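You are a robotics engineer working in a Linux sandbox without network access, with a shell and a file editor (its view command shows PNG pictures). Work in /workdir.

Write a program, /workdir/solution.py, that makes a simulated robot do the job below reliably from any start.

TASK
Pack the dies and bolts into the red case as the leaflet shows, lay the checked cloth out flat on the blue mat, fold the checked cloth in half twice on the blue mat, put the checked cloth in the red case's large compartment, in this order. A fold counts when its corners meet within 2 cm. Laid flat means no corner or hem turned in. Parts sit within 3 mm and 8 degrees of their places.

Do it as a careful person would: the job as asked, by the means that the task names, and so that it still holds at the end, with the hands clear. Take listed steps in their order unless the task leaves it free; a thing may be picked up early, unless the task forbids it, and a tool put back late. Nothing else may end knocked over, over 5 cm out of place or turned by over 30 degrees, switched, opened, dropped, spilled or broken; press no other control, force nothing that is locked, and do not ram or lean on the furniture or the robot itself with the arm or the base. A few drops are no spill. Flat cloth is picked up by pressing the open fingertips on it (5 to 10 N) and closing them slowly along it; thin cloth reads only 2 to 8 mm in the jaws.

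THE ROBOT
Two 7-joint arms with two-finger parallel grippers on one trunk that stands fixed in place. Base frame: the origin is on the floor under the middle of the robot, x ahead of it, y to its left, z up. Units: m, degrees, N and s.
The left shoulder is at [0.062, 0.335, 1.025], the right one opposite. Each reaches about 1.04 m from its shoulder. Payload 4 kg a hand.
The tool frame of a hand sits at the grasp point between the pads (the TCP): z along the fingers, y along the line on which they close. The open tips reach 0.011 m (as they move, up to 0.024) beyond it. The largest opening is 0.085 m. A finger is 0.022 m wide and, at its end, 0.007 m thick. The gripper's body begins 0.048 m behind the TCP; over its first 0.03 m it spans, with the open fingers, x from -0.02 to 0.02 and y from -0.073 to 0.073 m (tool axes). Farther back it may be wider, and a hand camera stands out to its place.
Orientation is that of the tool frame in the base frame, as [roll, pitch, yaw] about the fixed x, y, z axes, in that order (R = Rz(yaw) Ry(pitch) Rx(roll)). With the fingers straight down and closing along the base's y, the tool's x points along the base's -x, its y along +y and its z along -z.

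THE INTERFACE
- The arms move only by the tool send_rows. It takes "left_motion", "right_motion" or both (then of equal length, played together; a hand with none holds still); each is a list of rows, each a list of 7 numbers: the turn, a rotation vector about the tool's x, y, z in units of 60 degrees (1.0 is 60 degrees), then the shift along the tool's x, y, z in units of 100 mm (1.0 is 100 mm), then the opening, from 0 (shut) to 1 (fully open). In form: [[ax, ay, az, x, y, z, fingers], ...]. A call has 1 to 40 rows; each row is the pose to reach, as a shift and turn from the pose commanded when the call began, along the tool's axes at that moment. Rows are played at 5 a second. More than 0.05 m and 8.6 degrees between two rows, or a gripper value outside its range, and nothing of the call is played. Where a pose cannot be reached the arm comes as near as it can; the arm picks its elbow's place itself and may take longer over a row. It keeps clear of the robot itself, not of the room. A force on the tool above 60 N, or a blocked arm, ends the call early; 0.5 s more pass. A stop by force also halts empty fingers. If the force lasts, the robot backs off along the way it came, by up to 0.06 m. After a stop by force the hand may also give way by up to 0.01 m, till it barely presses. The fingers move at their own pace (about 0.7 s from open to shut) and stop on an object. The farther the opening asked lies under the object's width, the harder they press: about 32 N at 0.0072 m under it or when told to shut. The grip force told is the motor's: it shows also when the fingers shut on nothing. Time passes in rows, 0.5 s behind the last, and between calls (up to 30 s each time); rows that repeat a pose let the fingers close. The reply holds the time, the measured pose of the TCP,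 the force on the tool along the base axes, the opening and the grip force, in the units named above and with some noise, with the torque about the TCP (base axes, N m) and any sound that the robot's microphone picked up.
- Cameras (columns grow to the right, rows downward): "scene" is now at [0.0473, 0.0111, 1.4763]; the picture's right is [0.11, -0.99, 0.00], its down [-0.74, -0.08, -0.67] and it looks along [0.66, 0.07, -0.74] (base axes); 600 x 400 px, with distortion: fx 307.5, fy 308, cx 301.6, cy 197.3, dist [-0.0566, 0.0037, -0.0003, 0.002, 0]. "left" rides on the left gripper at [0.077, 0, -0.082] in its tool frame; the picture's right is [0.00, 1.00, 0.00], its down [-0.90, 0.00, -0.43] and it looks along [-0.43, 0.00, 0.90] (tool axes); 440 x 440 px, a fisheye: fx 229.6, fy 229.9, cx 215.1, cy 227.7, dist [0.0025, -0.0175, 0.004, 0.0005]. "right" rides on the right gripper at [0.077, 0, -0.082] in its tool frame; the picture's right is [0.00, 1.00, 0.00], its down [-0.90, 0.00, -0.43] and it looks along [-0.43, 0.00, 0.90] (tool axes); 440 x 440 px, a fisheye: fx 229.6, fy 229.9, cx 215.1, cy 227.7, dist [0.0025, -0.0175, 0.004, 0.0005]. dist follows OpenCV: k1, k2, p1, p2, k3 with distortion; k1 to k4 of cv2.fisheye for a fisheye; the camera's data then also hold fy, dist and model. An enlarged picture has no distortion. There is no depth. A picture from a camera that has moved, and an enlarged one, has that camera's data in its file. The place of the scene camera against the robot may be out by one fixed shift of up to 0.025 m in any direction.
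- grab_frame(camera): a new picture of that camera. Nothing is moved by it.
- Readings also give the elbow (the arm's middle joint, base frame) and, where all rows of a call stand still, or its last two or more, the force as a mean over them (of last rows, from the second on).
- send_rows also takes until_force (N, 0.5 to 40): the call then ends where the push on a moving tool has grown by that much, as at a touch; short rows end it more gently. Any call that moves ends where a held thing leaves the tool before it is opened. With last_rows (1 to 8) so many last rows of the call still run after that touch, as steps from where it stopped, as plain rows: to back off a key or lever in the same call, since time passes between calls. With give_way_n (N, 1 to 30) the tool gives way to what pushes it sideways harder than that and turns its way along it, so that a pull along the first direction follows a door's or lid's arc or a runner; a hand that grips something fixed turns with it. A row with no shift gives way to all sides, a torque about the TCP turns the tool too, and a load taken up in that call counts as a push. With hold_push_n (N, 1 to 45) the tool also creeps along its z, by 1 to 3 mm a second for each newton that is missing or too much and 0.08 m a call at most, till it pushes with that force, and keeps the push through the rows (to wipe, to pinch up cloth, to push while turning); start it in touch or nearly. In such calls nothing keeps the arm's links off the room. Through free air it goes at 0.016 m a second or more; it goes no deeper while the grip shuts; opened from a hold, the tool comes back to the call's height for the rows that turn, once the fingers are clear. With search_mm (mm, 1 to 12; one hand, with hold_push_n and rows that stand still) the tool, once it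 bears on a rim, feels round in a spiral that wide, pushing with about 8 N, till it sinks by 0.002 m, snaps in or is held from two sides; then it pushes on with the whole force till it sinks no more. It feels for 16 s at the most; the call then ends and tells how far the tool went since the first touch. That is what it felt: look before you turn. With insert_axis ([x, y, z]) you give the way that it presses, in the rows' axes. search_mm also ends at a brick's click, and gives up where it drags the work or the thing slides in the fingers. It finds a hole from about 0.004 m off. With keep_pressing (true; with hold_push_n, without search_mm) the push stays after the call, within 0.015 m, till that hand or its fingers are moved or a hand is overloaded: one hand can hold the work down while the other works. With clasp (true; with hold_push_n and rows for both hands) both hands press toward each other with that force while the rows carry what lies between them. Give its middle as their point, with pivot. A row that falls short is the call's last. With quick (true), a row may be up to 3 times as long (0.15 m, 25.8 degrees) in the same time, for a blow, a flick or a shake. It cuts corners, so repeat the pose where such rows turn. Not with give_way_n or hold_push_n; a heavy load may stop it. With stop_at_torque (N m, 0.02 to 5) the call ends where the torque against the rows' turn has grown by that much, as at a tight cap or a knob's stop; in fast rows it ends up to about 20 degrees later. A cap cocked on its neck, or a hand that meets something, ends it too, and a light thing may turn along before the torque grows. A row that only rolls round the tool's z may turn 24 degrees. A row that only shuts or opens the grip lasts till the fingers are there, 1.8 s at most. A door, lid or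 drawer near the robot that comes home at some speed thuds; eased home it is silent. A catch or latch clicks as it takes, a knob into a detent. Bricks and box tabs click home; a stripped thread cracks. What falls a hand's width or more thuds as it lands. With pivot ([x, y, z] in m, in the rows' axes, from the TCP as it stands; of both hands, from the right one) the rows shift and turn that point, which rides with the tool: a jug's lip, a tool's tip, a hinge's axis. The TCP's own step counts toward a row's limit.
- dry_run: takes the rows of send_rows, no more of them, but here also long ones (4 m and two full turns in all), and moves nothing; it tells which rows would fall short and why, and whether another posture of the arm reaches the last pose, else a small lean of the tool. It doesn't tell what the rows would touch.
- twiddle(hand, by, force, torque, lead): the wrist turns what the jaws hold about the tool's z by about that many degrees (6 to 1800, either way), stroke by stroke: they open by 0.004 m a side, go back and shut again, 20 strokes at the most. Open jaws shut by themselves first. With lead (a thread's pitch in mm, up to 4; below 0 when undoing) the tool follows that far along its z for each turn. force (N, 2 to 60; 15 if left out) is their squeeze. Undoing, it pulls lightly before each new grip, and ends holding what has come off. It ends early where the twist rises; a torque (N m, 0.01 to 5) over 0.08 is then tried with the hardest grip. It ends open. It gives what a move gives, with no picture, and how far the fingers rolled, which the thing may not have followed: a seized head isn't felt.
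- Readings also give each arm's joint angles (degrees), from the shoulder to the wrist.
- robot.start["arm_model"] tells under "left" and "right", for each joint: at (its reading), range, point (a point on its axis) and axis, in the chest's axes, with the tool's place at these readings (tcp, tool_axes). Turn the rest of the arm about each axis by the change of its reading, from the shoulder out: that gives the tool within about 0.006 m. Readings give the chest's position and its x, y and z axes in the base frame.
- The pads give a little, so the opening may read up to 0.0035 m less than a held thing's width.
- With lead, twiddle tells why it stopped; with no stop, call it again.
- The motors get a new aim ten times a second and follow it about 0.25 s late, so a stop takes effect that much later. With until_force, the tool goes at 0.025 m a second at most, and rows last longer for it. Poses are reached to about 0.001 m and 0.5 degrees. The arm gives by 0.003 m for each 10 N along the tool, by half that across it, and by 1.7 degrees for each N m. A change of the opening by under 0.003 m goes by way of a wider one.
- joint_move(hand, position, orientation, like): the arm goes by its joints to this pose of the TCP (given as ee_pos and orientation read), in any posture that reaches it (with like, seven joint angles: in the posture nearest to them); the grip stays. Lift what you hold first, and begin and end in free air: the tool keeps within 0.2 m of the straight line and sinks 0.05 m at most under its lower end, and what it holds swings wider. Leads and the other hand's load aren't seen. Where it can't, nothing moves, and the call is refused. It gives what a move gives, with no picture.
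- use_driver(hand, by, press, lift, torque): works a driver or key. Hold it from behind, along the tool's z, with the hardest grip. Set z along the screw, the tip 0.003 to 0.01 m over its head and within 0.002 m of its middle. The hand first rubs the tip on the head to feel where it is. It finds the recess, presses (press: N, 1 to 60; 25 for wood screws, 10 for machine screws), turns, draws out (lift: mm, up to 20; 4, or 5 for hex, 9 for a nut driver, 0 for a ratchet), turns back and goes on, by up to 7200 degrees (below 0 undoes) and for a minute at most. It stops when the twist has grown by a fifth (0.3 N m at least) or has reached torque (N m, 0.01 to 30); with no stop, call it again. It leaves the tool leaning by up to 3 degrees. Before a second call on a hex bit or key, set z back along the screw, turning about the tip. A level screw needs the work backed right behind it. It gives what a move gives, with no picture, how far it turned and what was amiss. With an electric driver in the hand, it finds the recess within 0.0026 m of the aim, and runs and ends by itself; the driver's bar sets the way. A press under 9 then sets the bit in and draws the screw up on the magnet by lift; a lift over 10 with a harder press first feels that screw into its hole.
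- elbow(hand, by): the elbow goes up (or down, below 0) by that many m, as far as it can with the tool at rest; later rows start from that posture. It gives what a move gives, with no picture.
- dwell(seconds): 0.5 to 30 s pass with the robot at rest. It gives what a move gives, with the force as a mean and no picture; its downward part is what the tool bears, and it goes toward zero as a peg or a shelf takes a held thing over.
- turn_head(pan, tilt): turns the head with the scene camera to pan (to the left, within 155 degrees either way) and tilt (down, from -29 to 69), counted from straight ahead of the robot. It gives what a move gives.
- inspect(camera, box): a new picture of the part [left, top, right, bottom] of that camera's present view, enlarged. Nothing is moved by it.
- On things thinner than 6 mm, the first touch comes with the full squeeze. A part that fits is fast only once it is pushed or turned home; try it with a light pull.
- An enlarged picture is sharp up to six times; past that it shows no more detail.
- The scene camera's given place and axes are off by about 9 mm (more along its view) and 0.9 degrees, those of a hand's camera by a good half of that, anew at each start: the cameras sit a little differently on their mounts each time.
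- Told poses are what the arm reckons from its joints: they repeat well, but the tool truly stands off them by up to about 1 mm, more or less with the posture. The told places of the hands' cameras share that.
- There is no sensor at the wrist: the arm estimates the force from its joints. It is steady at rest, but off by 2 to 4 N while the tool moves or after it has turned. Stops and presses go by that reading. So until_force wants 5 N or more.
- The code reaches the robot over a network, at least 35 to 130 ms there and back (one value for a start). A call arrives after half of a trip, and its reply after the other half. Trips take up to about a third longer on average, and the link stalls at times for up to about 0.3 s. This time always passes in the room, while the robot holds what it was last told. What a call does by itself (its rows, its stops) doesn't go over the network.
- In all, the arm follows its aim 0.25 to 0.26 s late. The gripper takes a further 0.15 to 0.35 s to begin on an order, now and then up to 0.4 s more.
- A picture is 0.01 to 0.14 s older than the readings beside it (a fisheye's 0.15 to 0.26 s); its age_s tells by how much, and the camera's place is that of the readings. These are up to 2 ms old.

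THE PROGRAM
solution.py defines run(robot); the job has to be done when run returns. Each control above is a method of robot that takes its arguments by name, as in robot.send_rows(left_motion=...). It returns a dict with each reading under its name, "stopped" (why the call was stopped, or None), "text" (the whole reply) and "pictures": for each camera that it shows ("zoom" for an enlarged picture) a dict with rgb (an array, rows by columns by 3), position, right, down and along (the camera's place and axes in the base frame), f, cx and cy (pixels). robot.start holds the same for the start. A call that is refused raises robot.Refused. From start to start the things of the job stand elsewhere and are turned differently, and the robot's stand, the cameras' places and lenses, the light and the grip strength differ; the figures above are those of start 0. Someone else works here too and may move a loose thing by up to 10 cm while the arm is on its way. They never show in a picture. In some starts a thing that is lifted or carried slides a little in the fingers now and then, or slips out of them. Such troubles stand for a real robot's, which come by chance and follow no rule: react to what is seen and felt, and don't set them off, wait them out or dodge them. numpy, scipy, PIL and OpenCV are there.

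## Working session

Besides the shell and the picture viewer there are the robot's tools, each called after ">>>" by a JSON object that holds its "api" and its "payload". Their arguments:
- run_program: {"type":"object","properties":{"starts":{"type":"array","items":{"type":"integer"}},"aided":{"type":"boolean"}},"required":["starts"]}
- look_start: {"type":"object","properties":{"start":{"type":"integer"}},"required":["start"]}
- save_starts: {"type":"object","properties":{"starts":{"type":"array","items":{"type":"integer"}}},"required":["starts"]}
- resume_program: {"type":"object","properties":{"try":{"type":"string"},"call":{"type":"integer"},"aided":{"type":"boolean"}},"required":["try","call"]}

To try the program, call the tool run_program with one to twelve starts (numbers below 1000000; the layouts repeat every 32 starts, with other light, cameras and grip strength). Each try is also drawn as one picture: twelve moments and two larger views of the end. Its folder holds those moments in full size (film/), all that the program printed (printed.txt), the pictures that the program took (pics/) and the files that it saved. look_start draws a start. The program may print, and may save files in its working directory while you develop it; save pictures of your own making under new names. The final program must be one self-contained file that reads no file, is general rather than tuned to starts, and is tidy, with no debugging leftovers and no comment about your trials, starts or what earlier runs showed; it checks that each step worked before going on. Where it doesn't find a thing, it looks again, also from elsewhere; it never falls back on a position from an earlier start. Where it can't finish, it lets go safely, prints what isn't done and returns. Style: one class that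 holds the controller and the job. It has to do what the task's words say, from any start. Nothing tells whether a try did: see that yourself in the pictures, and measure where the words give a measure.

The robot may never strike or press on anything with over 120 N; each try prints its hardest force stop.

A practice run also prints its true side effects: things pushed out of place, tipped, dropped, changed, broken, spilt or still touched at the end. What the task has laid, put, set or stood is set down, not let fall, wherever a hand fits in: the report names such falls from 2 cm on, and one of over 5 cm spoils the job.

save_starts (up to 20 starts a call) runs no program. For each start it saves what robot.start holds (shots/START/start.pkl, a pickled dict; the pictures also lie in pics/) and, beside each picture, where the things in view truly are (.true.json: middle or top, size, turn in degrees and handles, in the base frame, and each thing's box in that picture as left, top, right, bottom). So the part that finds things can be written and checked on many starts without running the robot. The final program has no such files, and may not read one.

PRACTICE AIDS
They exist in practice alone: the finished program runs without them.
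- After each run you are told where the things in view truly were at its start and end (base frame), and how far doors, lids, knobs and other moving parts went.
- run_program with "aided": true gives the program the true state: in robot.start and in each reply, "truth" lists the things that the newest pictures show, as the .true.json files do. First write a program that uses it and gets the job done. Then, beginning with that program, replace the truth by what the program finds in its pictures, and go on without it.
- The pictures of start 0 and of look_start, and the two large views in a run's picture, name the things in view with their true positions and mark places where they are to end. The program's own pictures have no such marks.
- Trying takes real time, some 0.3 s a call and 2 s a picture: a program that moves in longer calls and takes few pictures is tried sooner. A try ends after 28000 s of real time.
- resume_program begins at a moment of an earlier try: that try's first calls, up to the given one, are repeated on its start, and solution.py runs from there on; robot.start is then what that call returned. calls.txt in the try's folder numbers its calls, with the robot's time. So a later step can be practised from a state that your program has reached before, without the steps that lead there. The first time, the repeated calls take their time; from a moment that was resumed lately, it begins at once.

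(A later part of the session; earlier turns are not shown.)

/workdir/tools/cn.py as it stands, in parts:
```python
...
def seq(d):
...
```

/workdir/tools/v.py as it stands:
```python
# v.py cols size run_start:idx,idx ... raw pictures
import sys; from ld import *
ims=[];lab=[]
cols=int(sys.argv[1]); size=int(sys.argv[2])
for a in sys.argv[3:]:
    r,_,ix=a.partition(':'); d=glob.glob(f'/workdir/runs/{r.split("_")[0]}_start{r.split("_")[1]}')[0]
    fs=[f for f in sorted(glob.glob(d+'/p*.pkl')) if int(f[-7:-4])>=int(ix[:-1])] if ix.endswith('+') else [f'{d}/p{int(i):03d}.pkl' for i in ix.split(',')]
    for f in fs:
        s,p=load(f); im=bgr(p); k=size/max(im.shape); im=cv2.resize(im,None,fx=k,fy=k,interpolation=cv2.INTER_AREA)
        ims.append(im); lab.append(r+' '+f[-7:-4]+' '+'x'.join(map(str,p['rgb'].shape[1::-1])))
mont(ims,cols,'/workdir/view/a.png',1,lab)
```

View /workdir/view/a.png

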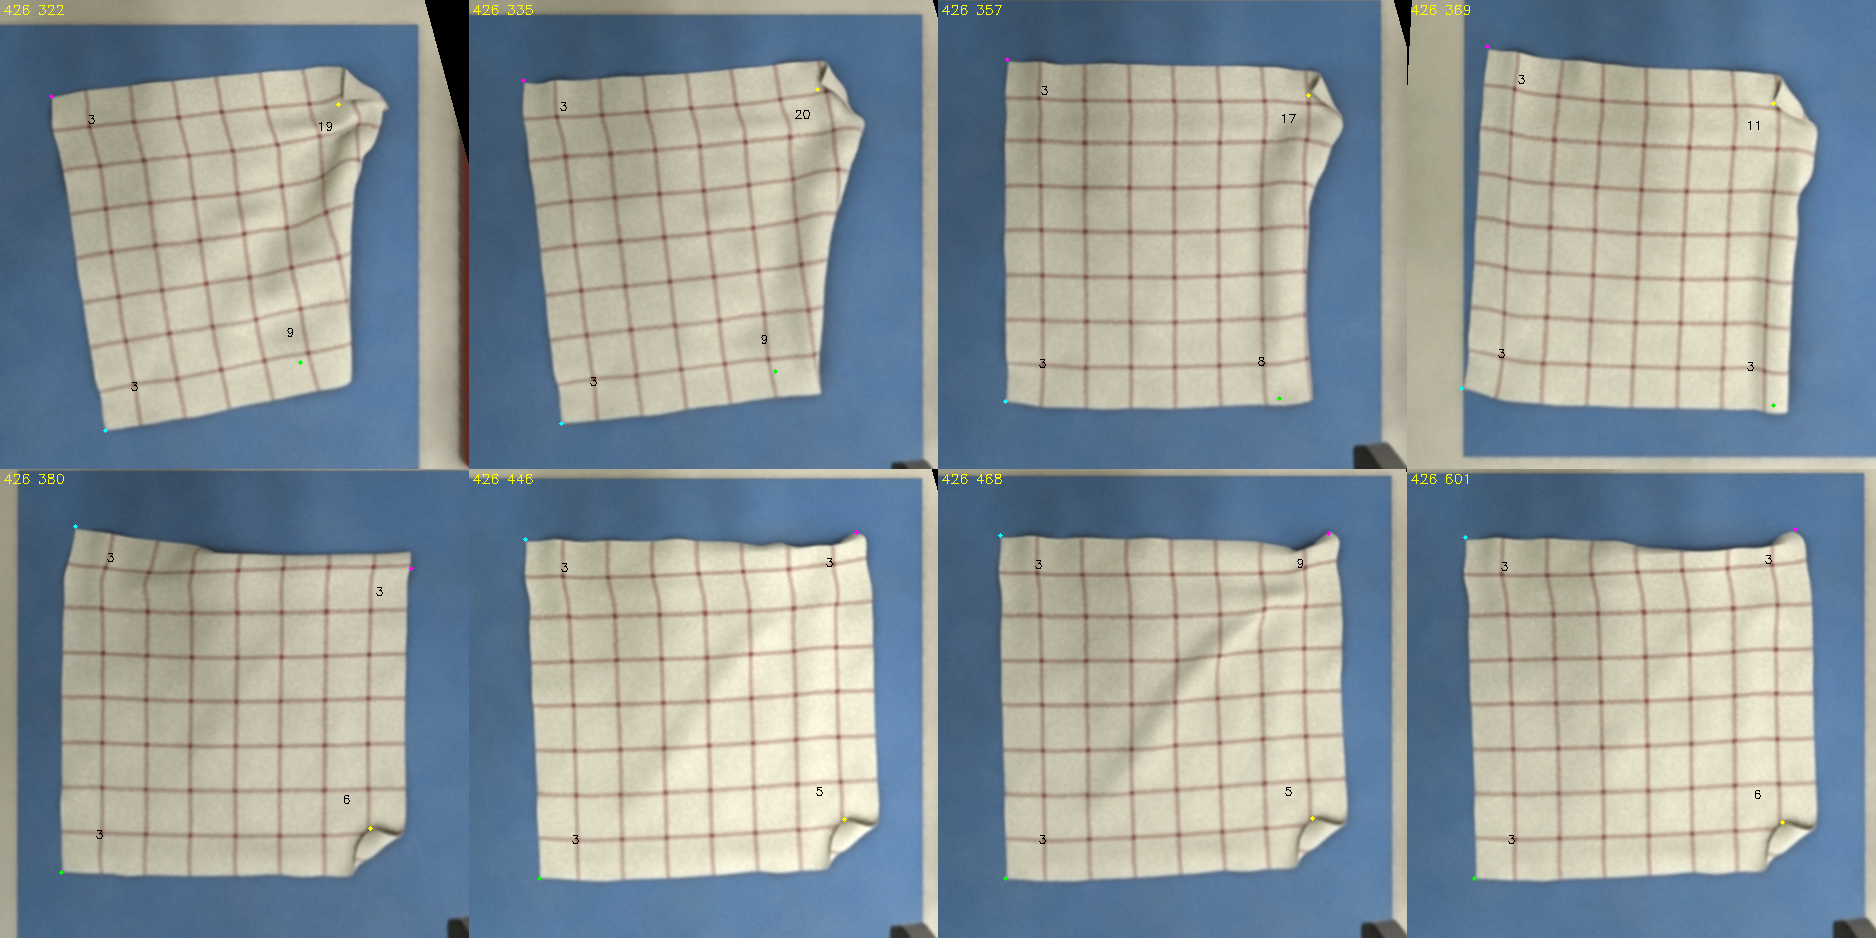

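```bash
cd /workdir/tools && cat > t46.py <<'E'
from cn import *
for r in sys.argv[1:]:
  for d in sorted(glob.glob(f'/workdir/runs/{r}_*')):
    try: S=seq(d)
    except Exception as e: continue
    run=[]
    for e in S+[{}]:
        if 'd' in e and e['area']>.88 and e['inside'].max()>.008: run.append(e)
        else:
            if len(run)>=4: print(d[-12:],run[0]['n'],run[0]['real'],*['%s:%d/%d'%(x['act'][:1],x['inside'].max()*1e3,x['z'][x['inside'].argmax()]*1e3) for x in run[:12]],len(run),'END' if not e else '')
            run=[]
E
timeout 550 python3 t46.py 046 047 048 049 050 051 052 053 054
```

```text
051_start128 255 1561 E:24/3 y:24/3 y:11/3 i:21/3 4 
051_start128 306 1981 y:9/9 y:9/9 i:10/9 x:9/10 4 
051_start128 486 3739 x:15/3 i:17/4 y:18/4 x:16/3 4 
051_start133 188 1287 y:36/15 y:43/8 x:24/15 x:25/14 S:8/3 5 
051_start142 260 1628 x:27/3 x:38/6 y:33/3 B:25/3 y:38/3 y:24/3 i:24/3 x:41/3 8 
051_start142 320 2167 y:39/3 y:26/3 i:40/3 x:36/3 4 
051_start146 309 2426 E:16/3 y:8/2 y:14/3 i:14/3 x:10/3 x:14/3 i:13/3 B:9/3 y:10/3 9 
054_start389 397 2501 x:11/15 S:11/14 x:10/14 x:10/14 4 
054_start426 347 1955 y:28/8 E:16/17 y:16/11 y:16/11 E:18/6 y:18/6 y:18/6 E:18/5 y:18/5 y:18/5 E:18/5 y:18/5 35 END
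```

```bash
cd /workdir/tools && python3 ps.py 054 2>&1 | grep -E "^(432|446|440|388)" | sed 's/.* lP #/#/' | cut -c1-1700; cat ../src/35_pack.py
```

```text
#202:boLp24>24c52~mat C58/58 L-0; #212:boRp18>18c8 C62/62 H43(-1,0,-1d) S46 L-1 Z33,0; #227:boLp24>24c56~mat C52/52 L-0; #237:boRp24>24c11 C57/57 SLIP#244; CASE55 sv1 #256:boRp-36>48c120~mat C48/60 L2; #266:boRp24>24c12 C58/58 H41(-1,2,0d) S49 L-2 Z31,0; CASE46 [664s]
#155:boRp30>30c8 C52/52 H49(0,0,-0d) S47 L0 Z36,0; sv1 <<no plan bolt inf>> sv0 sv1 #183:boLp24>24c77~mat C30/39; #185:boLp-42>54c490~mat C1/26; sv1 #191:boLp24>24c83~mat C32/36; sv1 #198:boLp30>30c389~mat C47/47 L-3; #209:boLp-42>42c123~mat C46/46 L7; #219:boRp24>24c11 C15/32; sv1 #228:boRp24>24c220~mat C28/31; sv0 sv1 #239:boLp-12>-12c407~mat C27/32; sv1 #245:boLp-36>48c274~mat C18/30; sv1 <<no plan bolt inf>> <<the bolt does not go into it>> CASE55 sv0 sv1 <<no plan bolt inf>> sv0 sv1 #287:boLp12>12c452~mat C19/23; sv1 #294:boLp60>-24c267~mat C19/28; sv1 <<no plan bolt inf>> sv0 sv0 sv1 #317:boRp-36>48c164~mat C17/53; #319:boLp30>30c258~mat C29/34; sv0 sv0 sv0 sv1 #337:boRp60>-36c464~mat C21/37; sv1 #345:boLp-36>48c281~mat C16/16; sv0 sv0 sv0 sv1 #365:boRp60>-24c267~mat C27/32; sv0 sv0 sv0 sv1 #387:boLp60>-24c280~mat C21/26; <<the bolt does not go into it>> CASE53 sv0 sv1 <<no plan bolt inf>> sv1 <<no plan bolt inf>> sv0 sv0 sv0 sv0 sv0 sv0 sv1 #450:boRp12>12c381~mat C26/39; #452:boRp6>6c431~mat C32/33; sv0 sv0 sv0 sv0 sv0 sv0 sv0 sv0 sv1 <<no plan bolt inf>> sv0 sv0 sv0 sv0 sv0 sv0 sv0 sv0 sv1 #532:boRp12>12c415~mat C26/30; sv0 sv0 sv0 sv0 sv0 sv1 #559:boLp24>24c391~mat C18/39; #561:boRp42>-42c275~mat C26/32; sv1 <<no plan bolt inf>> sv0 sv0 sv0 sv0 sv0 sv0 [2193s]
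#217:boLp18>18c58~mat C56/56 SLIP#224; #226:boLp30>30c70~mat C49/49 SLIP#233; sv1 #239:boLp-36>48c117~mat C44/53 L4; #249:boRp24>24c11 C54/54 H24(-1,-2,-16d) S49 L8 STOP#266 F3.1,1.2,-8 Z14,0 H55(-8,-6,1d) S46 L17 F-1.2,0.7,-4 H56(2,2,4d) S46 L-5 Z38,0; sv1 #293:boLp36>36c317~mat C26/36; sv1 #300:boLp18>18c372~mat C29/39; #302:boLp48>-36c128~mat C20/34; sv0 sv1 #318:boLp6>6c224~mat C57/57 L-1; #328:boRp-36>48c111~mat C50/50 L3; #340:boRp30>30c12 C55/55 H46(-1,-0,-1d) S44 L-0 Z42,0; CASE46 [910s]
#217:boRp24>24c0 C54/54 H45(0,-0,-0d) S45 L-0 Z32,0; #232:boLp24>24c60~mat C45/45 SLIP#241; sv1 #248:boRp24>24c378~mat C18/29; sv0 sv1 #259:boLp-6>-6c393~mat C28/28; sv0 sv0 sv1 #273:boLp6>6c232~mat C54/60 SLIP#280; sv1 #286:boLp-36>60c317~mat C3/17; sv1 #292:boLp-24>60c279~mat C16/19; sv1 #298:boRp24>24c13 C17/23; sv1 #305:boRp-18>66c128~mat C45/55 L1; #316:boRp18>18c12 C55/55 H41(-0,1,-0d) S43 L-1 Z33,0; CASE47 [863s]

    # ------------------------------------------------------------------ packing the parts

    def obstacles(self):
        """What stands on the table, as rows (x, y, radius, height) of upright cylinders."""
        rows = [(*point[:2], shape.radius, point[Z] + shape.radius * length(axis[:2]))
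                for shape, base, axis, _ in self.loose + self.packed_parts()
                for point in np.linspace(base, base + axis * shape.height, 3)]
        rows += [(*point[:2], 0.002, point[Z]) for point in self.case_walls()[0][::3]]
        rows += [(*self.in_case(seat.place)[:2], BUSH_RADIUS, self.case[Z] + seat.height)
                 for seat in self.waiting_seats(BOLT)]
        rows += [(*point, 0.002, 0.025) for point in self.fixtures]
        rows += [(*point, 0.012, 0.02) for point in self.heap]
        return np.array(rows)

    def clearance(self, balls, radii):
        """The room that each of some sets of balls leaves to the things on the table, up to 5 cm."""
        things, level = self.obstacles(), balls[..., :2].reshape(-1, 2)
        things = things[length(things[:, :2] - things[:, :2].clip(level.min(0), level.max(0))) < 0.07]
        aside = np.maximum(length(balls[..., None, :2] - things[:, :2]) - things[:, 2], 0)
        above = np.maximum(balls[..., None, Z] - things[:, 3], 0)
        return (np.hypot(aside, above) - np.asarray(radii)[:, None]).min((-1, -2), initial=0.05)

    def gripping(self, seen, headings, pitches):
        """Rows of poses with the open fingers round a part, clear of the end that goes into the case."""
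        shape, base, axis, _ = seen
        ahead = direction(headings) * 0.0075 * np.clip(np.divide(pitches, 20), -1, 1)[..., None]
        ahead = ahead * np.cos(np.radians(pitches))[..., None]
        if axis[Z] > 0.7:
            point = base + axis * (0.031 if shape == BOLT else 0.010)
        else:
            point = base + axis * (0.039 if shape == BOLT else shape.height * 0.6)
            point[Z] = max(point[Z] - 0.009, self.floor_at(point[:2]) + 0.001)
        return touching(point + at_height(ahead, 0), headings, pitches, 0, 2 * shape.radius + 0.016)

    def placing(self, hold, points, headings, pitches, gap=0.0):
        """Rows of poses that bring a held part's lower end to points."""
        poses = np.column_stack(np.broadcast_arrays(0, 0, 0, headings, pitches, 0, gap)).astype(float)
        poses[:, :3] = points - (tool_axes(poses) @ hold[..., None])[..., 0]
        return poses

    def awkwardness(self, hand, poses, room, steepest):
        """A cost for rows of poses at a part; infinite where the arm cannot take them.

        After setbacks chance has a say, so that the same try is not made over and over."""
        cramped = np.maximum(1 - self.clearance(self.hand_balls(poses), HAND_BALLS[:, -1]) / room, 0)
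        wound = np.abs(wrap(poses[:, HEADING] - self.outward(hand, poses)))
        costs = 0.5 * np.abs(poses[:, PITCH] - 24) + 0.1 * wound + 80 * cramped ** 2
        costs += self.chance.uniform(0, min(10 * self.setbacks, 40), len(poses))
        usable = self.usable(hand, poses, 0.008) & self.usable(hand, changed(poses, UP * 0.06), 0.008)
        return np.where(usable & (poses[:, PITCH] > -43) & (poses[:, PITCH] < steepest), costs, np.inf)

    def plan_move(self, hand, seen, base, axis, steepest):
        """The cost of taking a part to a place, the grip for it, and the hand's heading and pitch there.

        A part is stood up or laid down by changing the hand's pitch on the way."""
        options = [(np.inf, None, None)]
        pitches, around = np.arange(-42, 66, 6.0), np.arange(-150, 151, 15.0)
        for first, last in itertools.product(*({1, -1} if abs(a[Z]) < 0.95 else {0} for a in (seen.axis, axis))):
            tables, tilts = [], []
            for side, (point, along) in zip((first, last), (seen[1:3], (base, axis))):
                headings = [bearing(side * along)] if side else self.outward(hand, point) + around
                tables.append(combinations(headings, pitches).T)
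                tilts.append(side * np.degrees(np.arccos(along[Z])) if side else 180 * (along[Z] < 0))
            tilting = wrap(tilts[0] - tilts[1])
            if abs(tilting) > 110:
                continue
            grips = self.gripping(seen, *tables[0])
            holds = ((seen.base - grips[:, :3])[:, None] @ tool_axes(grips))[:len(pitches), 0]
            holds = np.tile(holds, (tables[1].shape[1] // len(pitches), 1))
            ends = self.placing(holds, base, tables[1][0], tables[1][1] + tilting, 2 * seen.shape.radius + 0.005)
            costs = [self.awkwardness(hand, *wishes).reshape(-1, len(pitches))
                     for wishes in ((grips, 0.012, 67), (ends, 0.005, steepest))]
            pitch = np.argmin(costs[0].min(0) + costs[1].min(0))
            grip, end = (cost[:, pitch].argmin() * len(pitches) + pitch for cost in costs)
            options.append((costs[0].flat[grip] + costs[1].flat[end], grips[grip], ends[end]))
        return min(options, key=lambda option: option[0])

    def free_spot(self):
        """A clear spot on the mat, near the robot, where a part can change hands."""
        wished = 0.09 * unit(sum(self.shoulder(hand)[:2] * length(self.shoulder(hand)) ** 4 for hand in HANDS))
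        spots = at_height(level_grid((0, 0), MAT_HALF - 0.05, 0.01).reshape(-1, 2), 0)
        room = self.clearance(spots[:, None], [0.015])
        return spots[np.argmax(room - 0.1 * length(spots[:, :2] - wished + (0, 0.03)))] + UP * MAT_TOP

    def choose_move(self, seen, seat):
        """The hand, its grip, its last pose and the place for a part's next move toward its seat.

        Where the packing hand cannot take it straight there, it is first stood or laid on the mat.
        The answer is empty where no hand gets at the part."""
        spot = self.free_spot()
        hands = sorted(HANDS, key=lambda hand: hand != self.nearest_hand(seen.base))
        options = [(0, self.packer, self.in_case(seat.place, CASE_FLOOR), UP)] if seen.axis[Z] > 0.7 else []
        options += [(50, hand, spot, UP) for hand in hands]
        if seen.axis[Z] < 0.7:
            lying = unit(at_height(direction([150, 210, 90, 270, 30, 330]), self.resting_axes(seen.shape)[1][Z]))
            options += [(250 + 60 * axis[X], hand, spot + UP * seen.shape.drums[0][0], axis)
                        for axis in lying for hand in hands]
        best = (np.inf,)
        for extra, hand, base, axis in options:
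            if extra < best[0]:
                cost, grip, end = self.plan_move(hand, seen, base, axis, 67 if extra else 31)
                best = min(best, (cost + extra, hand, grip, end, base, extra == 0), key=lambda plan: plan[0])
        self.note("MOVE" if best[1:] else "TROUBLE no plan", seen.shape.name, np.round(best[0]), *best[1:])
        return best[1:]

    def close_up(self, hand, *points):
        return self.enlarge(hand, np.array(points)[:, None] + 0.035 * combinations((-1, 1), (-1, 1), (0, 1)))

    def holds(self, hand, shape):
        return any(abs(self.width(hand) - 2 * radius + 0.0007) < 0.0022 for radius, _, _ in shape.drums)

    def identify(self, picture, seen):
        """What a close picture shows near an earlier sighting: that part, another one, or None."""
        def refined(guess):
            turns = [UP * 15] if abs(guess.axis[Z]) < 0.95 else []
            guess = self.refine([picture], guess, twists(np.eye(3)[:2] * 0.012, turns), 3)
            return self.refine([picture], guess, twists(np.eye(3)[:2] * 0.003, turns))

        found = [refined(seen)]
        if found[0].support < 0.46 or seen.axis[Z] < 0.7:
            kinds = [(shape, UP) for shape in SHAPES if self.waiting_seats(shape)]
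            kinds += [(seen.shape, axis) for axis in self.resting_axes(seen.shape)]
            found += [refined(Sighting(shape, self.resting_bases(shape, axis, spot_of(seen)), axis, 0))
                      for shape, axis in kinds]
        best = max(found, key=lambda guess: guess.support + 0.015 * (guess.axis @ seen.axis > 0.93))
        self.note("CLOSE", best.shape.name, best.base, best.axis, [round(float(f.support), 2) for f in (found[0], best)])
        return best if best.support > 0.38 else None

    def pick_up(self, hand, seen, grip):
        """Looks closely at a part and takes it; returns it as held (in the tool frame), or None."""
        self.take_turn(hand, changed(grip, UP * (0.03 if seen.shape == BOLT else 0.05), gap=0.06), 0.1)
        found = self.identify(self.close_up(hand, seen.base), seen)
        if found is None or found.shape != seen.shape or found.axis @ seen.axis < 0.93:
            self.mirages.append(seen)
            self.correct(seen, found)
            return None
        grip = self.gripping(found, *grip[HEADING:ROLL, None])[0]
        self.move({hand: [changed(grip, z=self.pose(hand)[Z])] * 2 + [changed(grip, UP * 0.022)]}, 0.02)
        if not self.move({hand: [grip]}, 0.005, until_force=12):
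            self.move({hand: [changed(grip, gap=gap) for gap in (2 * found.shape.radius, 0)]})
            if self.holds(hand, found.shape):
                pose = self.pose(hand)
                return found._replace(base=(found.base - pose[:3]) @ tool_axes(pose) * (1, 0, 1),
                                      axis=unit(found.axis @ tool_axes(pose) * (1, 0, 1)))
        self.release(hand)
        return None

    def correct(self, seen, found):
        """Notes what was found in a sighting's stead; two like parts will have been mixed up."""
        if found is not None:
            twins = [index for index, other in enumerate(self.loose) if other.shape == found.shape]
            if len(twins) >= len(self.waiting_seats(found.shape)):
                index = min(twins, key=lambda index: self.loose[index].support)
                self.loose[index] = self.loose[index]._replace(shape=seen.shape)
            self.loose.append(found._replace(support=1))

    def release(self, hand):
        """Opens the fingers a little and draws them straight up."""
        pose = changed(self.pose(hand), gap=min(self.width(hand) + 0.006, OPEN))
        self.move({hand: [pose] * 3 + [changed(pose, UP * 0.045)]}, 0.015)

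    def skimming(self, held, way):
        """A way for a held part, lifted only just over whatever lies beneath."""
        ends = way[:, None, :3] + (tool_axes(way) @ np.transpose([held.base, held.base + held.axis * 0.02])).mT
        rim = ends[:, :1] + at_height(direction(np.arange(0, 360, 30)) * (held.shape.radius + 0.012), 0)
        lifts = (np.arange(0.034, 0.075, 0.004)[:, None] - ends[:, :, Z].min(1))[..., None] * UP
        room = np.minimum(self.clearance(self.hand_balls(way) + lifts[:, :, None], HAND_BALLS[:, -1]) - 0.004,
                          self.clearance(np.concatenate([rim, ends], 1) + lifts[:, :, None], [0]))
        clear = np.vstack([room[:-1] > 0.004, np.ones(len(way), bool)])
        return changed(way, lifts[ndimage.maximum_filter1d(clear.argmax(0), 3), np.arange(len(way))])

    def bring(self, hand, held, goal):
        """Carries a part to above a pose.  The hand turns and leans early or late, as suits the wrist."""
        now = self.pose(hand)
        change = self.unwound(hand, goal, now) - now
        shares = np.linspace(0, 1, int(length(change[:2]) / 0.03 + abs(change[HEADING]) / 30) + 3)[:, None]
        ways = [self.skimming(held, now + change * shares ** (going, going, 1, turning, leaning, 1, 1))
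                for going, turning, leaning in ((1, 1, 1), (1, 4, 1), (4, 1, 4), (1, 1, 4))]
        self.move({hand: [ways[0][0]]}, 0.015)
        self.go(*({hand: [*way[1:], way[-1]]} for way in ways), step=0.035)

    def lower(self, hand, held, base, end, depth):
        """Lowers a held part the last bit to a place; returns the height at which the hand should end."""
        over, down = (self.placing(held.base, base + UP * z, *end[HEADING:ROLL])[0] for z in (depth, -0.007))
        self.move({hand: [changed(over, z=max(over[Z], self.pose(hand)[Z])), over]}, 0.015)
        self.move({hand: [over, over, down]}, 0.0016, until_force=6)
        self.note("LOWER", (self.pose(hand) - changed(down, UP * 0.007))[:3].round(4))
        return down[Z] + 0.007

    def feel_in(self, hand):
        """Lets a part that bears on a hole's rim feel its way in."""
        pose = self.pose(hand)
        self.move({hand: [pose] * 2}, hold_push_n=6, search_mm=3, insert_axis=(-UP @ tool_axes(pose)).tolist())
        self.note("FELT", (self.pose(hand) - pose)[:3].round(4))

    def check_hold(self, hand, held):
        """How a part sits in the fingers by now."""
        pose = self.pose(hand)
        axes = tool_axes(pose)
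        seen = held._replace(base=pose[:3] + axes @ held.base, axis=axes @ held.axis)
        picture = self.close_up(hand, seen.base - UP * 0.005, seen.base + UP * 0.01)
        for reach, turn, blur in ((0.008, 20, 3), (0.002, 5, 1.2)):
            freedoms = twists(axes.T * [[reach], [0.001], [reach]], [axes[:, 1] * turn])
            seen = self.refine([picture], seen, freedoms, blur, 0.04)
        now = seen._replace(base=(seen.base - pose[:3]) @ axes, axis=seen.axis @ axes)
        self.note("HOLD", (now.base - held.base).round(4), np.degrees(np.cross(held.axis, now.axis)).round(1), round(now.support, 2))
        return now

    def insert(self, hand, held, seat, end):
        """Puts the held part into its seat, aiming by pictures of both; True once it is down.

        The part is looked at over the plain compartment, and the seat from close behind it."""
        depth = seat.height - CASE_FLOOR
        back = at_height(direction(end[HEADING]) * -(held.shape.radius + seat.radius + 0.016), 0)
        for _ in range(3):
            plain = self.in_case((DIVIDER - 0.03, seat.place[Y] / 2), 0.03)
            self.bring(hand, held, self.placing(held.base, plain, *end[HEADING:ROLL])[0])
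            if not self.holds(hand, held.shape):
                break
            held = self.check_hold(hand, held)
            if held.support < 0.22:
                break
            end[PITCH] = np.degrees(np.arctan2(held.axis[X], -held.axis[Z]))
            self.bring(hand, held, self.placing(held.base, self.in_case(seat.place, 0.03) + back, *end[HEADING:ROLL])[0])
            picture = self.close_up(hand, self.in_case(seat.place, 0.01))
            for reach, blur in ((0.006, 2.5), (0.001, 1.2)):
                support = self.fit_case([picture], [seat], twists(np.eye(3)[:2] * reach), blur)
            self.note("SEAT", self.case, round(support, 2))
            if support < 0.3 or not self.holds(hand, held.shape):
                break
            home = self.lower(hand, held, self.in_case(seat.place, CASE_FLOOR), end, depth + 0.004)
            if 0.005 < self.pose(hand)[Z] - home < depth + 0.004:
                self.feel_in(hand)
            if self.pose(hand)[Z] - home < 0.005:
                if self.is_seated(seat, [self.close_up(hand, self.in_case(seat.place))]):
                    return True
        return False

    def set_down(self, hand, held, base, end):
        """Sets a held part down on the mat."""
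        if self.holds(hand, held.shape):
            self.bring(hand, held, self.placing(held.base, base, *end[HEADING:ROLL])[0])
        if self.holds(hand, held.shape):
            self.lower(hand, held, base, end, 0.012)
            self.loose.append(held._replace(base=base, axis=tool_axes(end) @ held.axis))
        self.release(hand)

    def move_on(self, seen, seat):
        """Takes a part one move toward its seat."""
        self.loose = [other for other in self.loose if other is not seen]
        if seen.axis[Z] > 0.7 and seen.base[Z] < self.floor_at(seen.base[:2]) + 0.003:
            seen = seen._replace(base=at_height(seen.base, self.floor_at(seen.base[:2])))
        self.lost_at = seen.base[:2]
        if not (plan := self.choose_move(seen, seat)):
            self.mirages.append(seen)
            return
        hand, grip, end, base, final = plan
        held = self.pick_up(hand, seen, grip)
        if held is None:
            return
        self.lost_at = base[:2]
        if not final:
            self.set_down(hand, held, base, end)
            return
        if self.insert(hand, held, seat, end):
            self.release(hand)
            self.packed.append(seat)
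            self.setbacks = -1
        else:
            spot = self.free_spot()
            end[HEADING] = self.outward(hand, spot)
            self.set_down(hand, held, spot, end)
        if seat not in self.packed or not self.waiting_seats():
            self.check_case()

    def uncover(self):
        """Where the cloth hides or crowds a die, it is drawn aside along the mat's far edge."""
        free = [seen for seen in self.loose if seen.shape != BOLT
                and (length(self.heap - seen.base[:2]) > seen.shape.radius + 0.008).all()]
        if len(free) < len(self.waiting_seats()) - len(self.waiting_seats(BOLT)):
            spot = self.find_heap()
            if spot[Y] > MAT_HALF[Y] / 2:
                self.trail_out(spot, np.array([0.11, -0.1]), -90)
            self.map_table()

    def pack_parts(self):
        """Packs the parts in the leaflet's order."""
        self.setbacks = min(self.setbacks, 1)
        self.check_case()
        self.map_table()
        self.uncover()
        while self.waiting_seats():
            seat = self.waiting_seats()[0]
            self.move_on(self.find_part(seat.shape), seat)
            self.setbacks += 1
            if self.setbacks > 10:
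                raise RuntimeError(f"the {seat.shape.name} does not go into its place")
```

```bash
cd /workdir/tools && cat ../src/30_see.py; for s in 432; do awk -F'[][ ]' '$2>=170 && $2<=395' ../runs/054_start$s/log.txt | grep -E "MOVE|CLOSE|TRUE|TROUBLE|LOWER" | sed 's/  */ /g; s/\(\.[0-9][0-9][0-9]\)[0-9]*/\1/g; s/ [0-9]*s [0-9]*r\]//' | cut -c1-135 | head -48; done
```

```text
    # ------------------------------------------------------------------ seeing the case and the parts

    def look_twice(self, spot, half, turn=0):
        """Two pictures of a stretch of the table, from above and at a slant, by the nearer hand."""
        hand, pictures = self.nearest_hand(spot), []
        area = at_height(level_grid(spot, half, 0.01), 0.02)
        for slant in (5, 35):
            self.take_turn(hand, self.viewpoint(hand, spot, 0.17, 0.32, turn, slant))
            pictures.append(self.enlarge(hand, area))
        return pictures

    def in_case(self, points, z=0.0):
        """Level points of the case, at a height over its underside, in the table frame."""
        return at_height(turned(points, self.case[3]), z) + self.case[:3]

    def case_walls(self):
        """Points along the upper edges of the case's walls, and the walls' directions."""
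        corners = CASE_HALF * [(1, 1), (1, -1), (-1, -1), (-1, 1), (1, 1)]
        divider = [(DIVIDER, side * CASE_HALF[1]) for side in (-1, 1)]
        return along_lines(self.in_case(corners, CASE_HEIGHT), self.in_case(divider, CASE_HEIGHT))

    def mouths(self, seats):
        """Points round the mouths of some of the case's holes, and the rims' directions."""
        rims = [(seat, direction(np.arange(0, 360, 7.5)) * radius) for seat in seats
                for radius in (seat.radius, BUSH_RADIUS)[:1 + (seat.shape == BOLT)]]
        return (np.vstack([self.in_case(seat.place + rim, seat.height) for seat, rim in rims]),
                np.vstack([at_height(turned(unit(rim), self.case[3] + 90) * 0.002, 0) for _, rim in rims]))

    def fit_case(self, pictures, seats, freedoms, blur):
        """Shifts the case's known place till the mouths of some holes fit; returns their support."""
        pivot = self.in_case(np.mean([seat.place for seat in seats], axis=0))
        shift, turn, support = self.match(pictures, [self.mouths(seats)] * len(pictures), pivot, freedoms, blur)
        self.case = np.append(pivot + shift + turn.apply(self.case[:3] - pivot),
                              self.case[3] + turn.as_rotvec(degrees=True)[2])
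        return support

    def red_patch(self, pictures):
        """The rough place and heading of the case, from the red in some pictures; None if unseen."""
        step = 0.003
        ground = level_grid((0, 0), (MAT_HALF[0] + 0.08, 0.7), step)
        red = np.any([redness(self.colours(p, at_height(ground, 0.015))) > 0.15 for p in pictures], axis=0)
        patch = largest_patch(cv2.morphologyEx(red.astype(np.uint8), cv2.MORPH_CLOSE, disc(2)))
        if patch.sum() * step ** 2 < 0.008:
            return None
        centre, sides, angle = cv2.minAreaRect(ground[patch].astype(np.float32))
        to_pockets = bearing(centre - ground[patch].mean(0))
        return np.array([*centre, 0, to_pockets + wrap(angle + 90 * np.argmax(sides) - to_pockets, 180)])

    def find_case(self):
        """Finds the case in the head's view, then exactly with a hand's camera."""
        guess = self.red_patch([self.photograph("scene")]) if self.case is None else self.case
        for spot in [guess] * (guess is not None) + [np.array([0, y]) for y in (-0.35, 0, -0.2, 0.25)]:
            hand = self.nearest_hand(spot)
            self.take_turn(hand, self.viewpoint(hand, spot[:2], 0.22, 0.36))
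            self.case = self.red_patch([self.photograph(hand)])
            if self.case is None:
                continue
            pockets = self.in_case(np.mean([seat.place for seat in SEATS], axis=0))[:2]
            pictures = self.look_twice(pockets, 0.11)
            for reach, blur in ((0.016, 4), (0.005, 2), (0.002, 1.2)):
                freedoms = twists(np.diag([reach, reach, 0.002]), [UP * reach * 400])
                support = self.fit_case(pictures, SEATS, freedoms, blur)
            self.note("CASE", self.case, support)
            if support > 0.3:
                self.packer = self.nearest_hand(pockets)
                return pictures
        raise RuntimeError("the red case is not to be seen")

    def floor_at(self, points):
        """The height of what a part would rest on at level points."""
        inside = turned(points - self.case[:2], -self.case[3])
        floor = np.where(inside[..., X] > DIVIDER, SEATS[0].height, CASE_FLOOR)
        return self.case[Z] + np.where((np.abs(inside) < CASE_HALF).all(-1), floor,
                                       MAT_TOP * (np.abs(points) < MAT_HALF).all(-1))

    def steel_at(self, pictures, points):
        """Which points look like steel in every picture that shows them, and in two at the least."""
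        shown = np.array([self.in_sight(picture, points) for picture in pictures])
        steel = np.array([is_steel(self.colours(picture, points)) for picture in pictures])
        inside = np.abs(points[..., Y] - np.clip(points[..., Y], *np.add(self.table_ends, (0.01, -0.01))))
        return (steel | ~shown).all(0) & (shown.sum(0) >= 2) & (inside == 0)

    def refine(self, pictures, seen, freedoms, blur=1.2, stiffness=0.0):
        """A sighting moved, within some freedoms, to where it fits the pictures best."""
        shape, base, axis, _ = seen
        contours = [contour_of(shape, base, axis, self.camera_pose(picture)[0]) for picture in pictures]
        pivot = base + axis * (shape.height - 0.005)
        shift, turn, support = self.match(pictures, contours, pivot, freedoms, blur, stiffness)
        return Sighting(shape, pivot + shift + turn.apply(base - pivot), turn.apply(axis), support)

    def resting_bases(self, shape, axis, points):
        """Where the lower end is of a part that rests, with its axis so, over level points."""
        lift = shape.drums[0][0] * length(axis[:2]) + shape.height * (axis[Z] < -0.5)
        return at_height(points - axis[:2] * shape.height / 2, self.floor_at(points) + lift)

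    def sightings_of(self, pictures, ground, shape, axis):
        """The likeliest places, among level points, for a part that rests with its axis so."""
        bases = self.resting_bases(shape, axis, ground)
        bases = bases[self.steel_at(pictures, bases + axis * (shape.height - 0.003))]
        tiles = np.floor(bases[:, :2] / 0.04) @ (1, 100)
        found = []
        for tile in np.unique(tiles):
            near = bases[tiles == tile]
            base = near[len(near) // 2]
            around = base + axis * (shape.height - 0.003) + at_height(level_grid((0, 0), 0.03, 0.03), 0)
            shares = np.array([self.in_sight(picture, around).mean() for picture in pictures])
            views = [p for p, share in zip(pictures, shares) if share >= np.sort(shares)[-2]]
            contours = [contour_of(shape, base, axis, self.camera_pose(p)[0]) for p in views]
            support = np.mean([self.support(p, points[::2] + near[:, None] - base, tangents[::2], 1.3)
                               for p, (points, tangents) in zip(views, contours)], axis=0)
            found.append((views, Sighting(shape, near[support.argmax()], axis, support.max())))
        found.sort(key=lambda entry: -entry[1].support)
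        return [self.refine(views, seen, twists(np.eye(3) * 0.003), 0.9) for views, seen in found[:5]]

    def resting_axes(self, shape):
        """The directions that a part's axis can have once it has toppled."""
        rise = (shape.drums[-1][0] - shape.drums[0][0]) / (0.6 * shape.height)
        return [-UP, *unit(at_height(direction(np.arange(0, 360, 15.0)), rise))]

    def is_genuine(self, pictures, seen):
        """Tells a standing spigot die from a bush, by the light spot in its middle."""
        if "spigot" not in seen.shape.name or seen.axis[Z] < 0.9:
            return True
        top = seen.base + seen.axis * seen.shape.height
        rings = top + np.multiply.outer((0.002, 0.006), at_height(direction(np.arange(0, 360, 30)), 0))
        middle, around = np.mean([self.colours(picture, rings).mean((1, 2)) for picture in pictures
                                  if self.in_sight(picture, rings).all()] or [(0, 0)], axis=0)
        return middle > around

    def waiting_seats(self, shape=None):
        return [seat for seat in SEATS if seat not in self.packed and shape in (None, seat.shape)]

    def is_seated(self, seat, pictures):
        """Whether the pictures show a part right down in its place.  An empty pocket shows red."""
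        mouth = self.in_case(level_grid(seat.place, 0.6 * seat.radius, 0.001), seat.height)
        if np.mean([redness(self.colours(picture, mouth)) > 0.15 for picture in pictures]) > 0.4:
            return False
        seen = Sighting(seat.shape, self.in_case(seat.place, CASE_FLOOR), UP, 0)
        freedoms = twists(np.diag([0.0012, 0.0012, 0.002]))
        support = self.refine(pictures, seen, freedoms).support
        bare = self.match(pictures, [self.mouths([seat])] * len(pictures), seen.base, freedoms / 2)[2]
        self.note("SEATED", seat.shape.name, np.zeros(3), round(support, 2), round(bare, 2))
        return support > (max(bare - 0.14, 0.15) if seat.shape == BOLT else 0.28)

    def check_case(self):
        """Finds the case anew, and which parts sit in it."""
        pictures = self.find_case()
        self.packed = [seat for seat in SEATS if self.is_seated(seat, pictures)]
        self.case[Z] = 0

    def merit(self, seen):
        """How far a sighting is to be trusted.  A small shape fits by chance more easily, and so
        does a toppled one among the edges of the case."""
        let_down = sum(other.shape == seen.shape and length(other.base - seen.base) < 0.015
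                       for other in self.mirages)
        doubtful = seen.axis[Z] < 0.9 and self.floor_at(seen.base[:2]) > MAT_TOP
        return seen.support + 12 * (seen.shape.radius - BOLT.radius) - 0.1 * (let_down + doubtful)

    def add_parts(self, pictures, ground, kinds, least=0.33):
        """Adds missing parts of some kinds (shape, axis), as seen on a stretch of ground, to the
        loose ones: the best sightings that do not rule each other out."""
        def missing(shape):
            return sum(seen.shape == shape for seen in self.loose) < len(self.waiting_seats(shape))

        found = [seen for shape, axis in kinds if missing(shape)
                 for seen in self.sightings_of(pictures, ground, shape, axis)]
        for seen in sorted(found, key=self.merit, reverse=True):
            free = all(length(spot_of(seen) - spot_of(other)) > 0.9 * (seen.shape.radius + other.shape.radius)
                       for other in self.loose + self.packed_parts())
            likely = min(seen.support, self.merit(seen)) > least and self.is_genuine(pictures, seen)
            if likely and free and missing(seen.shape):
                self.loose.append(seen)

    def packed_parts(self):
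        return [Sighting(seat.shape, self.in_case(seat.place, CASE_FLOOR), UP, 1) for seat in self.packed]

    def survey(self, spots, wanted=None, least=0.33):
        """Looks over the table round some spots for the parts, and for what else lies in the way.

        A wanted shape that is not seen standing is also looked for toppled."""
        half = np.array([0.17, 0.15])
        turn = self.chance.uniform(-40, 40) if self.setbacks else 0
        pictures = [picture for spot in spots for picture in self.look_twice(spot, half, turn)]
        ground = np.vstack([level_grid(np.round(spot, 2), half, 0.002).reshape(-1, 2) for spot in spots])
        ground = np.unique(ground[ground[:, X] > self.front_edge + 0.004].round(3), axis=0)
        self.add_parts(pictures, ground, [(shape, UP) for shape in SHAPES])
        if wanted and all(seen.shape != wanted for seen in self.loose):
            self.add_parts(pictures, ground, [(wanted, axis) for axis in self.resting_axes(wanted)], least)
        self.note("SURVEY", *[f"{s.shape.name} {s.base.round(3)} {s.axis.round(1) if s.axis[Z] < .9 else ''} {s.support:.2f};" for s in self.loose])
        return pictures, ground

    def map_table(self):
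        """Finds the parts, the heap of cloth, and whatever else of steel stands among them."""
        self.loose = []
        pictures, ground = self.survey(SEARCH_SPOTS[:3])
        steel = ground[self.steel_at(pictures, at_height(ground, 0.018))][::3]
        for seen in self.loose:
            steel = steel[length(steel - seen.base[:2]) > seen.shape.radius + 0.012]
        self.fixtures = steel
        self.heap = np.vstack([self.heap_in(picture) for picture in pictures[::2]])

    def find_part(self, shape):
        """A loose part of this shape, the nearest to the case; looked for where it is not known."""
        spots = [self.lost_at, *SEARCH_SPOTS, *self.in_case([(0.05, 0), (-0.07, -0.1)])[:, :2]]
        for least, spot in [*itertools.product((0.33, 0.24), spots), (None, None)]:
            known = [seen for seen in self.loose if seen.shape == shape]
            if known:
                return min(known, key=lambda seen: length(seen.base[:2] - self.case[:2]))
            if least:
                self.survey([spot], shape, least)
        raise RuntimeError(f"the {shape.name} is not to be found")
[170 TRUE [([0.086, -0.325, 0.025], 0), ([0.051, 0.206, 0.006], 83)]
[174 TROUBLE no plan bolt inf
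[174 TRUE [([0.086, -0.325, 0.025], 0), ([0.051, 0.206, 0.006], 83)]
[183 MOVE bolt 77.0 left [-0.022 0.311 0.056 33.452 24. 0. 0.029 ] [ -0.094 -0.046 0.058 -46.021 24. 0. 0.018 ] [-0.093 -0.048 0.002] F
[185 CLOSE bolt [-0.009 0.316 0.043 ] [ 0. 0. -1.] [0.3, 0.39]
[185 TRUE [([0.086, -0.325, 0.025], 0), ([0.051, 0.206, 0.006], 83)]
[185 MOVE bolt 490.0 left [ -0.014 0.307 0.025 -116.267 -42. 0. 0.029 ] [ -0.093 -0.064 0.017 -90. 53.942 0. 0.018 ] [-0.093 -0.048 0.0
[187 CLOSE bolt [-0.039 0.339 0.003] [ 0.884 -0.455 0.104] [0.01, 0.26]
[187 TRUE [([0.086, -0.325, 0.025], 0), ([0.051, 0.206, 0.006], 83)]
[191 MOVE bolt 83.0 left [-0.018 0.266 0.056 59.277 24. 0. 0.029 ] [-0.095 -0.048 0.058 -1.021 24. 0. 0.018 ] [-0.093 -0.048 0.002] Fal
[194 CLOSE bolt [-0.011 0.269 0.043 ] [ 0. 0. -1.] [0.32, 0.36]
[194 TRUE [([0.086, -0.325, 0.025], 0), ([0.051, 0.206, 0.006], 83)]
[198 MOVE bolt 389.0 left [ 0.057 0.216 0.026 60. 30. 0. 0.029 ] [ -0.122 -0.064 0.031 -150. 29.967 0. 0.018 ] [-0.093 -0.048 0.005] Fa
[200 CLOSE bolt [0.040 0.187 0.000] [0.510 0.853 0.104] [0.47, 0.47]
[208 LOWER [ 0.000 -0.000 -0.003]
[209 TRUE [([0.086, -0.325, 0.025], 0), ([-0.111, -0.059, 0.007], 85)]
[209 MOVE bolt 123.0 left [ -0.135 -0.072 0.027 -150. -42. 0. 0.029 ] [-0.104 -0.059 0.052 43.978 42.159 0. 0.018 ] [-0.093 -0.048 0.00
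[211 CLOSE bolt [-0.099 -0.051 0.005] [-0.875 -0.472 0.104] [0.46, 0.46]
[218 LOWER [0.000 0.000 0.006]
[219 TRUE [([0.086, -0.325, 0.025], 0), ([-0.071, -0.047, 0.007], 85)]
[219 MOVE bolt 11.0 right [ -0.092 -0.050 0.058 107.783 24. 0. 0.029 ] [ 0.085 -0.267 0.060 25.141 24. 0. 0.018 ] [ 0.087 -0.266 0.004 
[222 CLOSE bolt [-0.056 -0.046 0.005] [-0.993 -0.047 0.104] [0.15, 0.32]
[222 TRUE [([0.086, -0.325, 0.025], 0), ([-0.071, -0.047, 0.007], 85)]
[228 MOVE bolt 220.0 right [-0.054 -0.048 0.028 0. 24. 0. 0.029 ] [ -0.124 -0.029 0.031 150. 23.967 0. 0.018 ] [-0.093 -0.048 0.005] Fa
[230 CLOSE bolt [-0.051 -0.046 0.005] [-0.992 -0.067 0.104] [0.28, 0.31]
[230 TRUE [([0.086, -0.325, 0.025], 0), ([-0.071, -0.047, 0.007], 85)]
[239 MOVE bolt 407.0 left [ -0.029 0.334 0.025 -90. -12. 0. 0.029 ] [ -0.126 -0.028 0.029 -30. -11.967 0. 0.018 ] [-0.093 -0.048 0.005]
[241 CLOSE bolt [-0.038 0.333 0.003] [ 0.990 -0.087 0.104] [0.27, 0.32]
[241 TRUE [([0.086, -0.325, 0.025], 0), ([-0.071, -0.047, 0.007], 85)]
[245 MOVE bolt 274.0 left [ 0.087 0.143 0.028 -135. -36. 0. 0.029 ] [ -0.096 -0.033 0.050 -76.021 48.025 0. 0.018 ] [-0.093 -0.048 0.00
[247 CLOSE bolt [0.105 0.134 0.005] [-0.720 0.685 0.104] [0.18, 0.3]
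[247 TRUE [([0.086, -0.325, 0.025], 0), ([-0.071, -0.047, 0.007], 85)]
[251 TROUBLE no plan bolt inf
[251 TRUE [([0.086, -0.325, 0.025], 0), ([-0.071, -0.047, 0.007], 85)]
[251 TROUBLE the bolt does not go into its place
[278 TROUBLE no plan bolt inf
[278 TRUE [([0.086, -0.325, 0.025], 0), ([-0.071, -0.047, 0.007], 85)]
[287 MOVE bolt 452.0 left [ 0.001 0.333 0.025 90. 12. 0. 0.029 ] [ -0.146 -0.127 0.030 -150. 11.967 0. 0.018 ] [-0.113 -0.108 0.005] Fa
[289 CLOSE bolt [0.003 0.335 0.003] [-0.007 -0.994 0.104] [0.19, 0.23]
[289 TRUE [([0.086, -0.325, 0.025], 0), ([-0.071, -0.047, 0.007], 85)]
[294 MOVE bolt 267.0 left [ 0.083 0.135 0.023 30. 60. 0. 0.029 ] [ -0.105 -0.102 0.058 38.492 -24.025 0. 0.018 ] [-0.113 -0.108 0.002] 
[298 CLOSE bolt [0.090 0.147 0.005] [0.632 0.768 0.104] [0.19, 0.28]
[298 TRUE [([0.086, -0.325, 0.025], 0), ([-0.071, -0.047, 0.007], 85)]
[305 TROUBLE no plan bolt inf
[305 TRUE [([0.086, -0.325, 0.025], 0), ([-0.071, -0.047, 0.007], 85)]
[317 MOVE bolt 164.0 right [ -0.097 -0.049 0.027 180. -36. 0. 0.029 ] [-0.118 -0.127 0.050 73.950 48.025 0. 0.018 ] [-0.113 -0.108 0.00
[319 CLOSE bolt [-0.092 -0.048 0.005] [0.991 0.074 0.104] [0.17, 0.53]
[319 TRUE [([0.086, -0.325, 0.025], 0), ([-0.071, -0.047, 0.007], 85)]
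```

```bash
cd /workdir/tools && ls ../runs/054_start432/p2[0-3]*.pkl ../runs/054_start432/p3[12]*.pkl | sed 's/.*\/p//; s/.pkl//' | tr '\n' ' '; python3 v.py 4 470 054_432:200,211,222,226,228,230,317,319
```

```text
200 211 222 224 228 230 233 235 237 239 311 313 315 317 319 321 323 325 327 329 Traceback (most recent call last):
  File "/workdir/tools/v.py", line 9, in <module>
    s,p=load(f); im=bgr(p); k=size/max(im.shape); im=cv2.resize(im,None,fx=k,fy=k,interpolation=cv2.INTER_AREA)
        ~~~~^^^
  File "/workdir/tools/ld.py", line 11, in load
    d=U(open(f,'rb')).load(); s=DieSetJob.__new__(DieSetJob); s.white_balance=dict.fromkeys(('left','right','scene'),1.); s.__dict__.update(d['state']); s.readings=d['readings']; s.note=print
        ~~~~^^^^^^^^
FileNotFoundError: [Errno 2] No such file or directory: '/workdir/runs/054_start432/p226.pkl'
```

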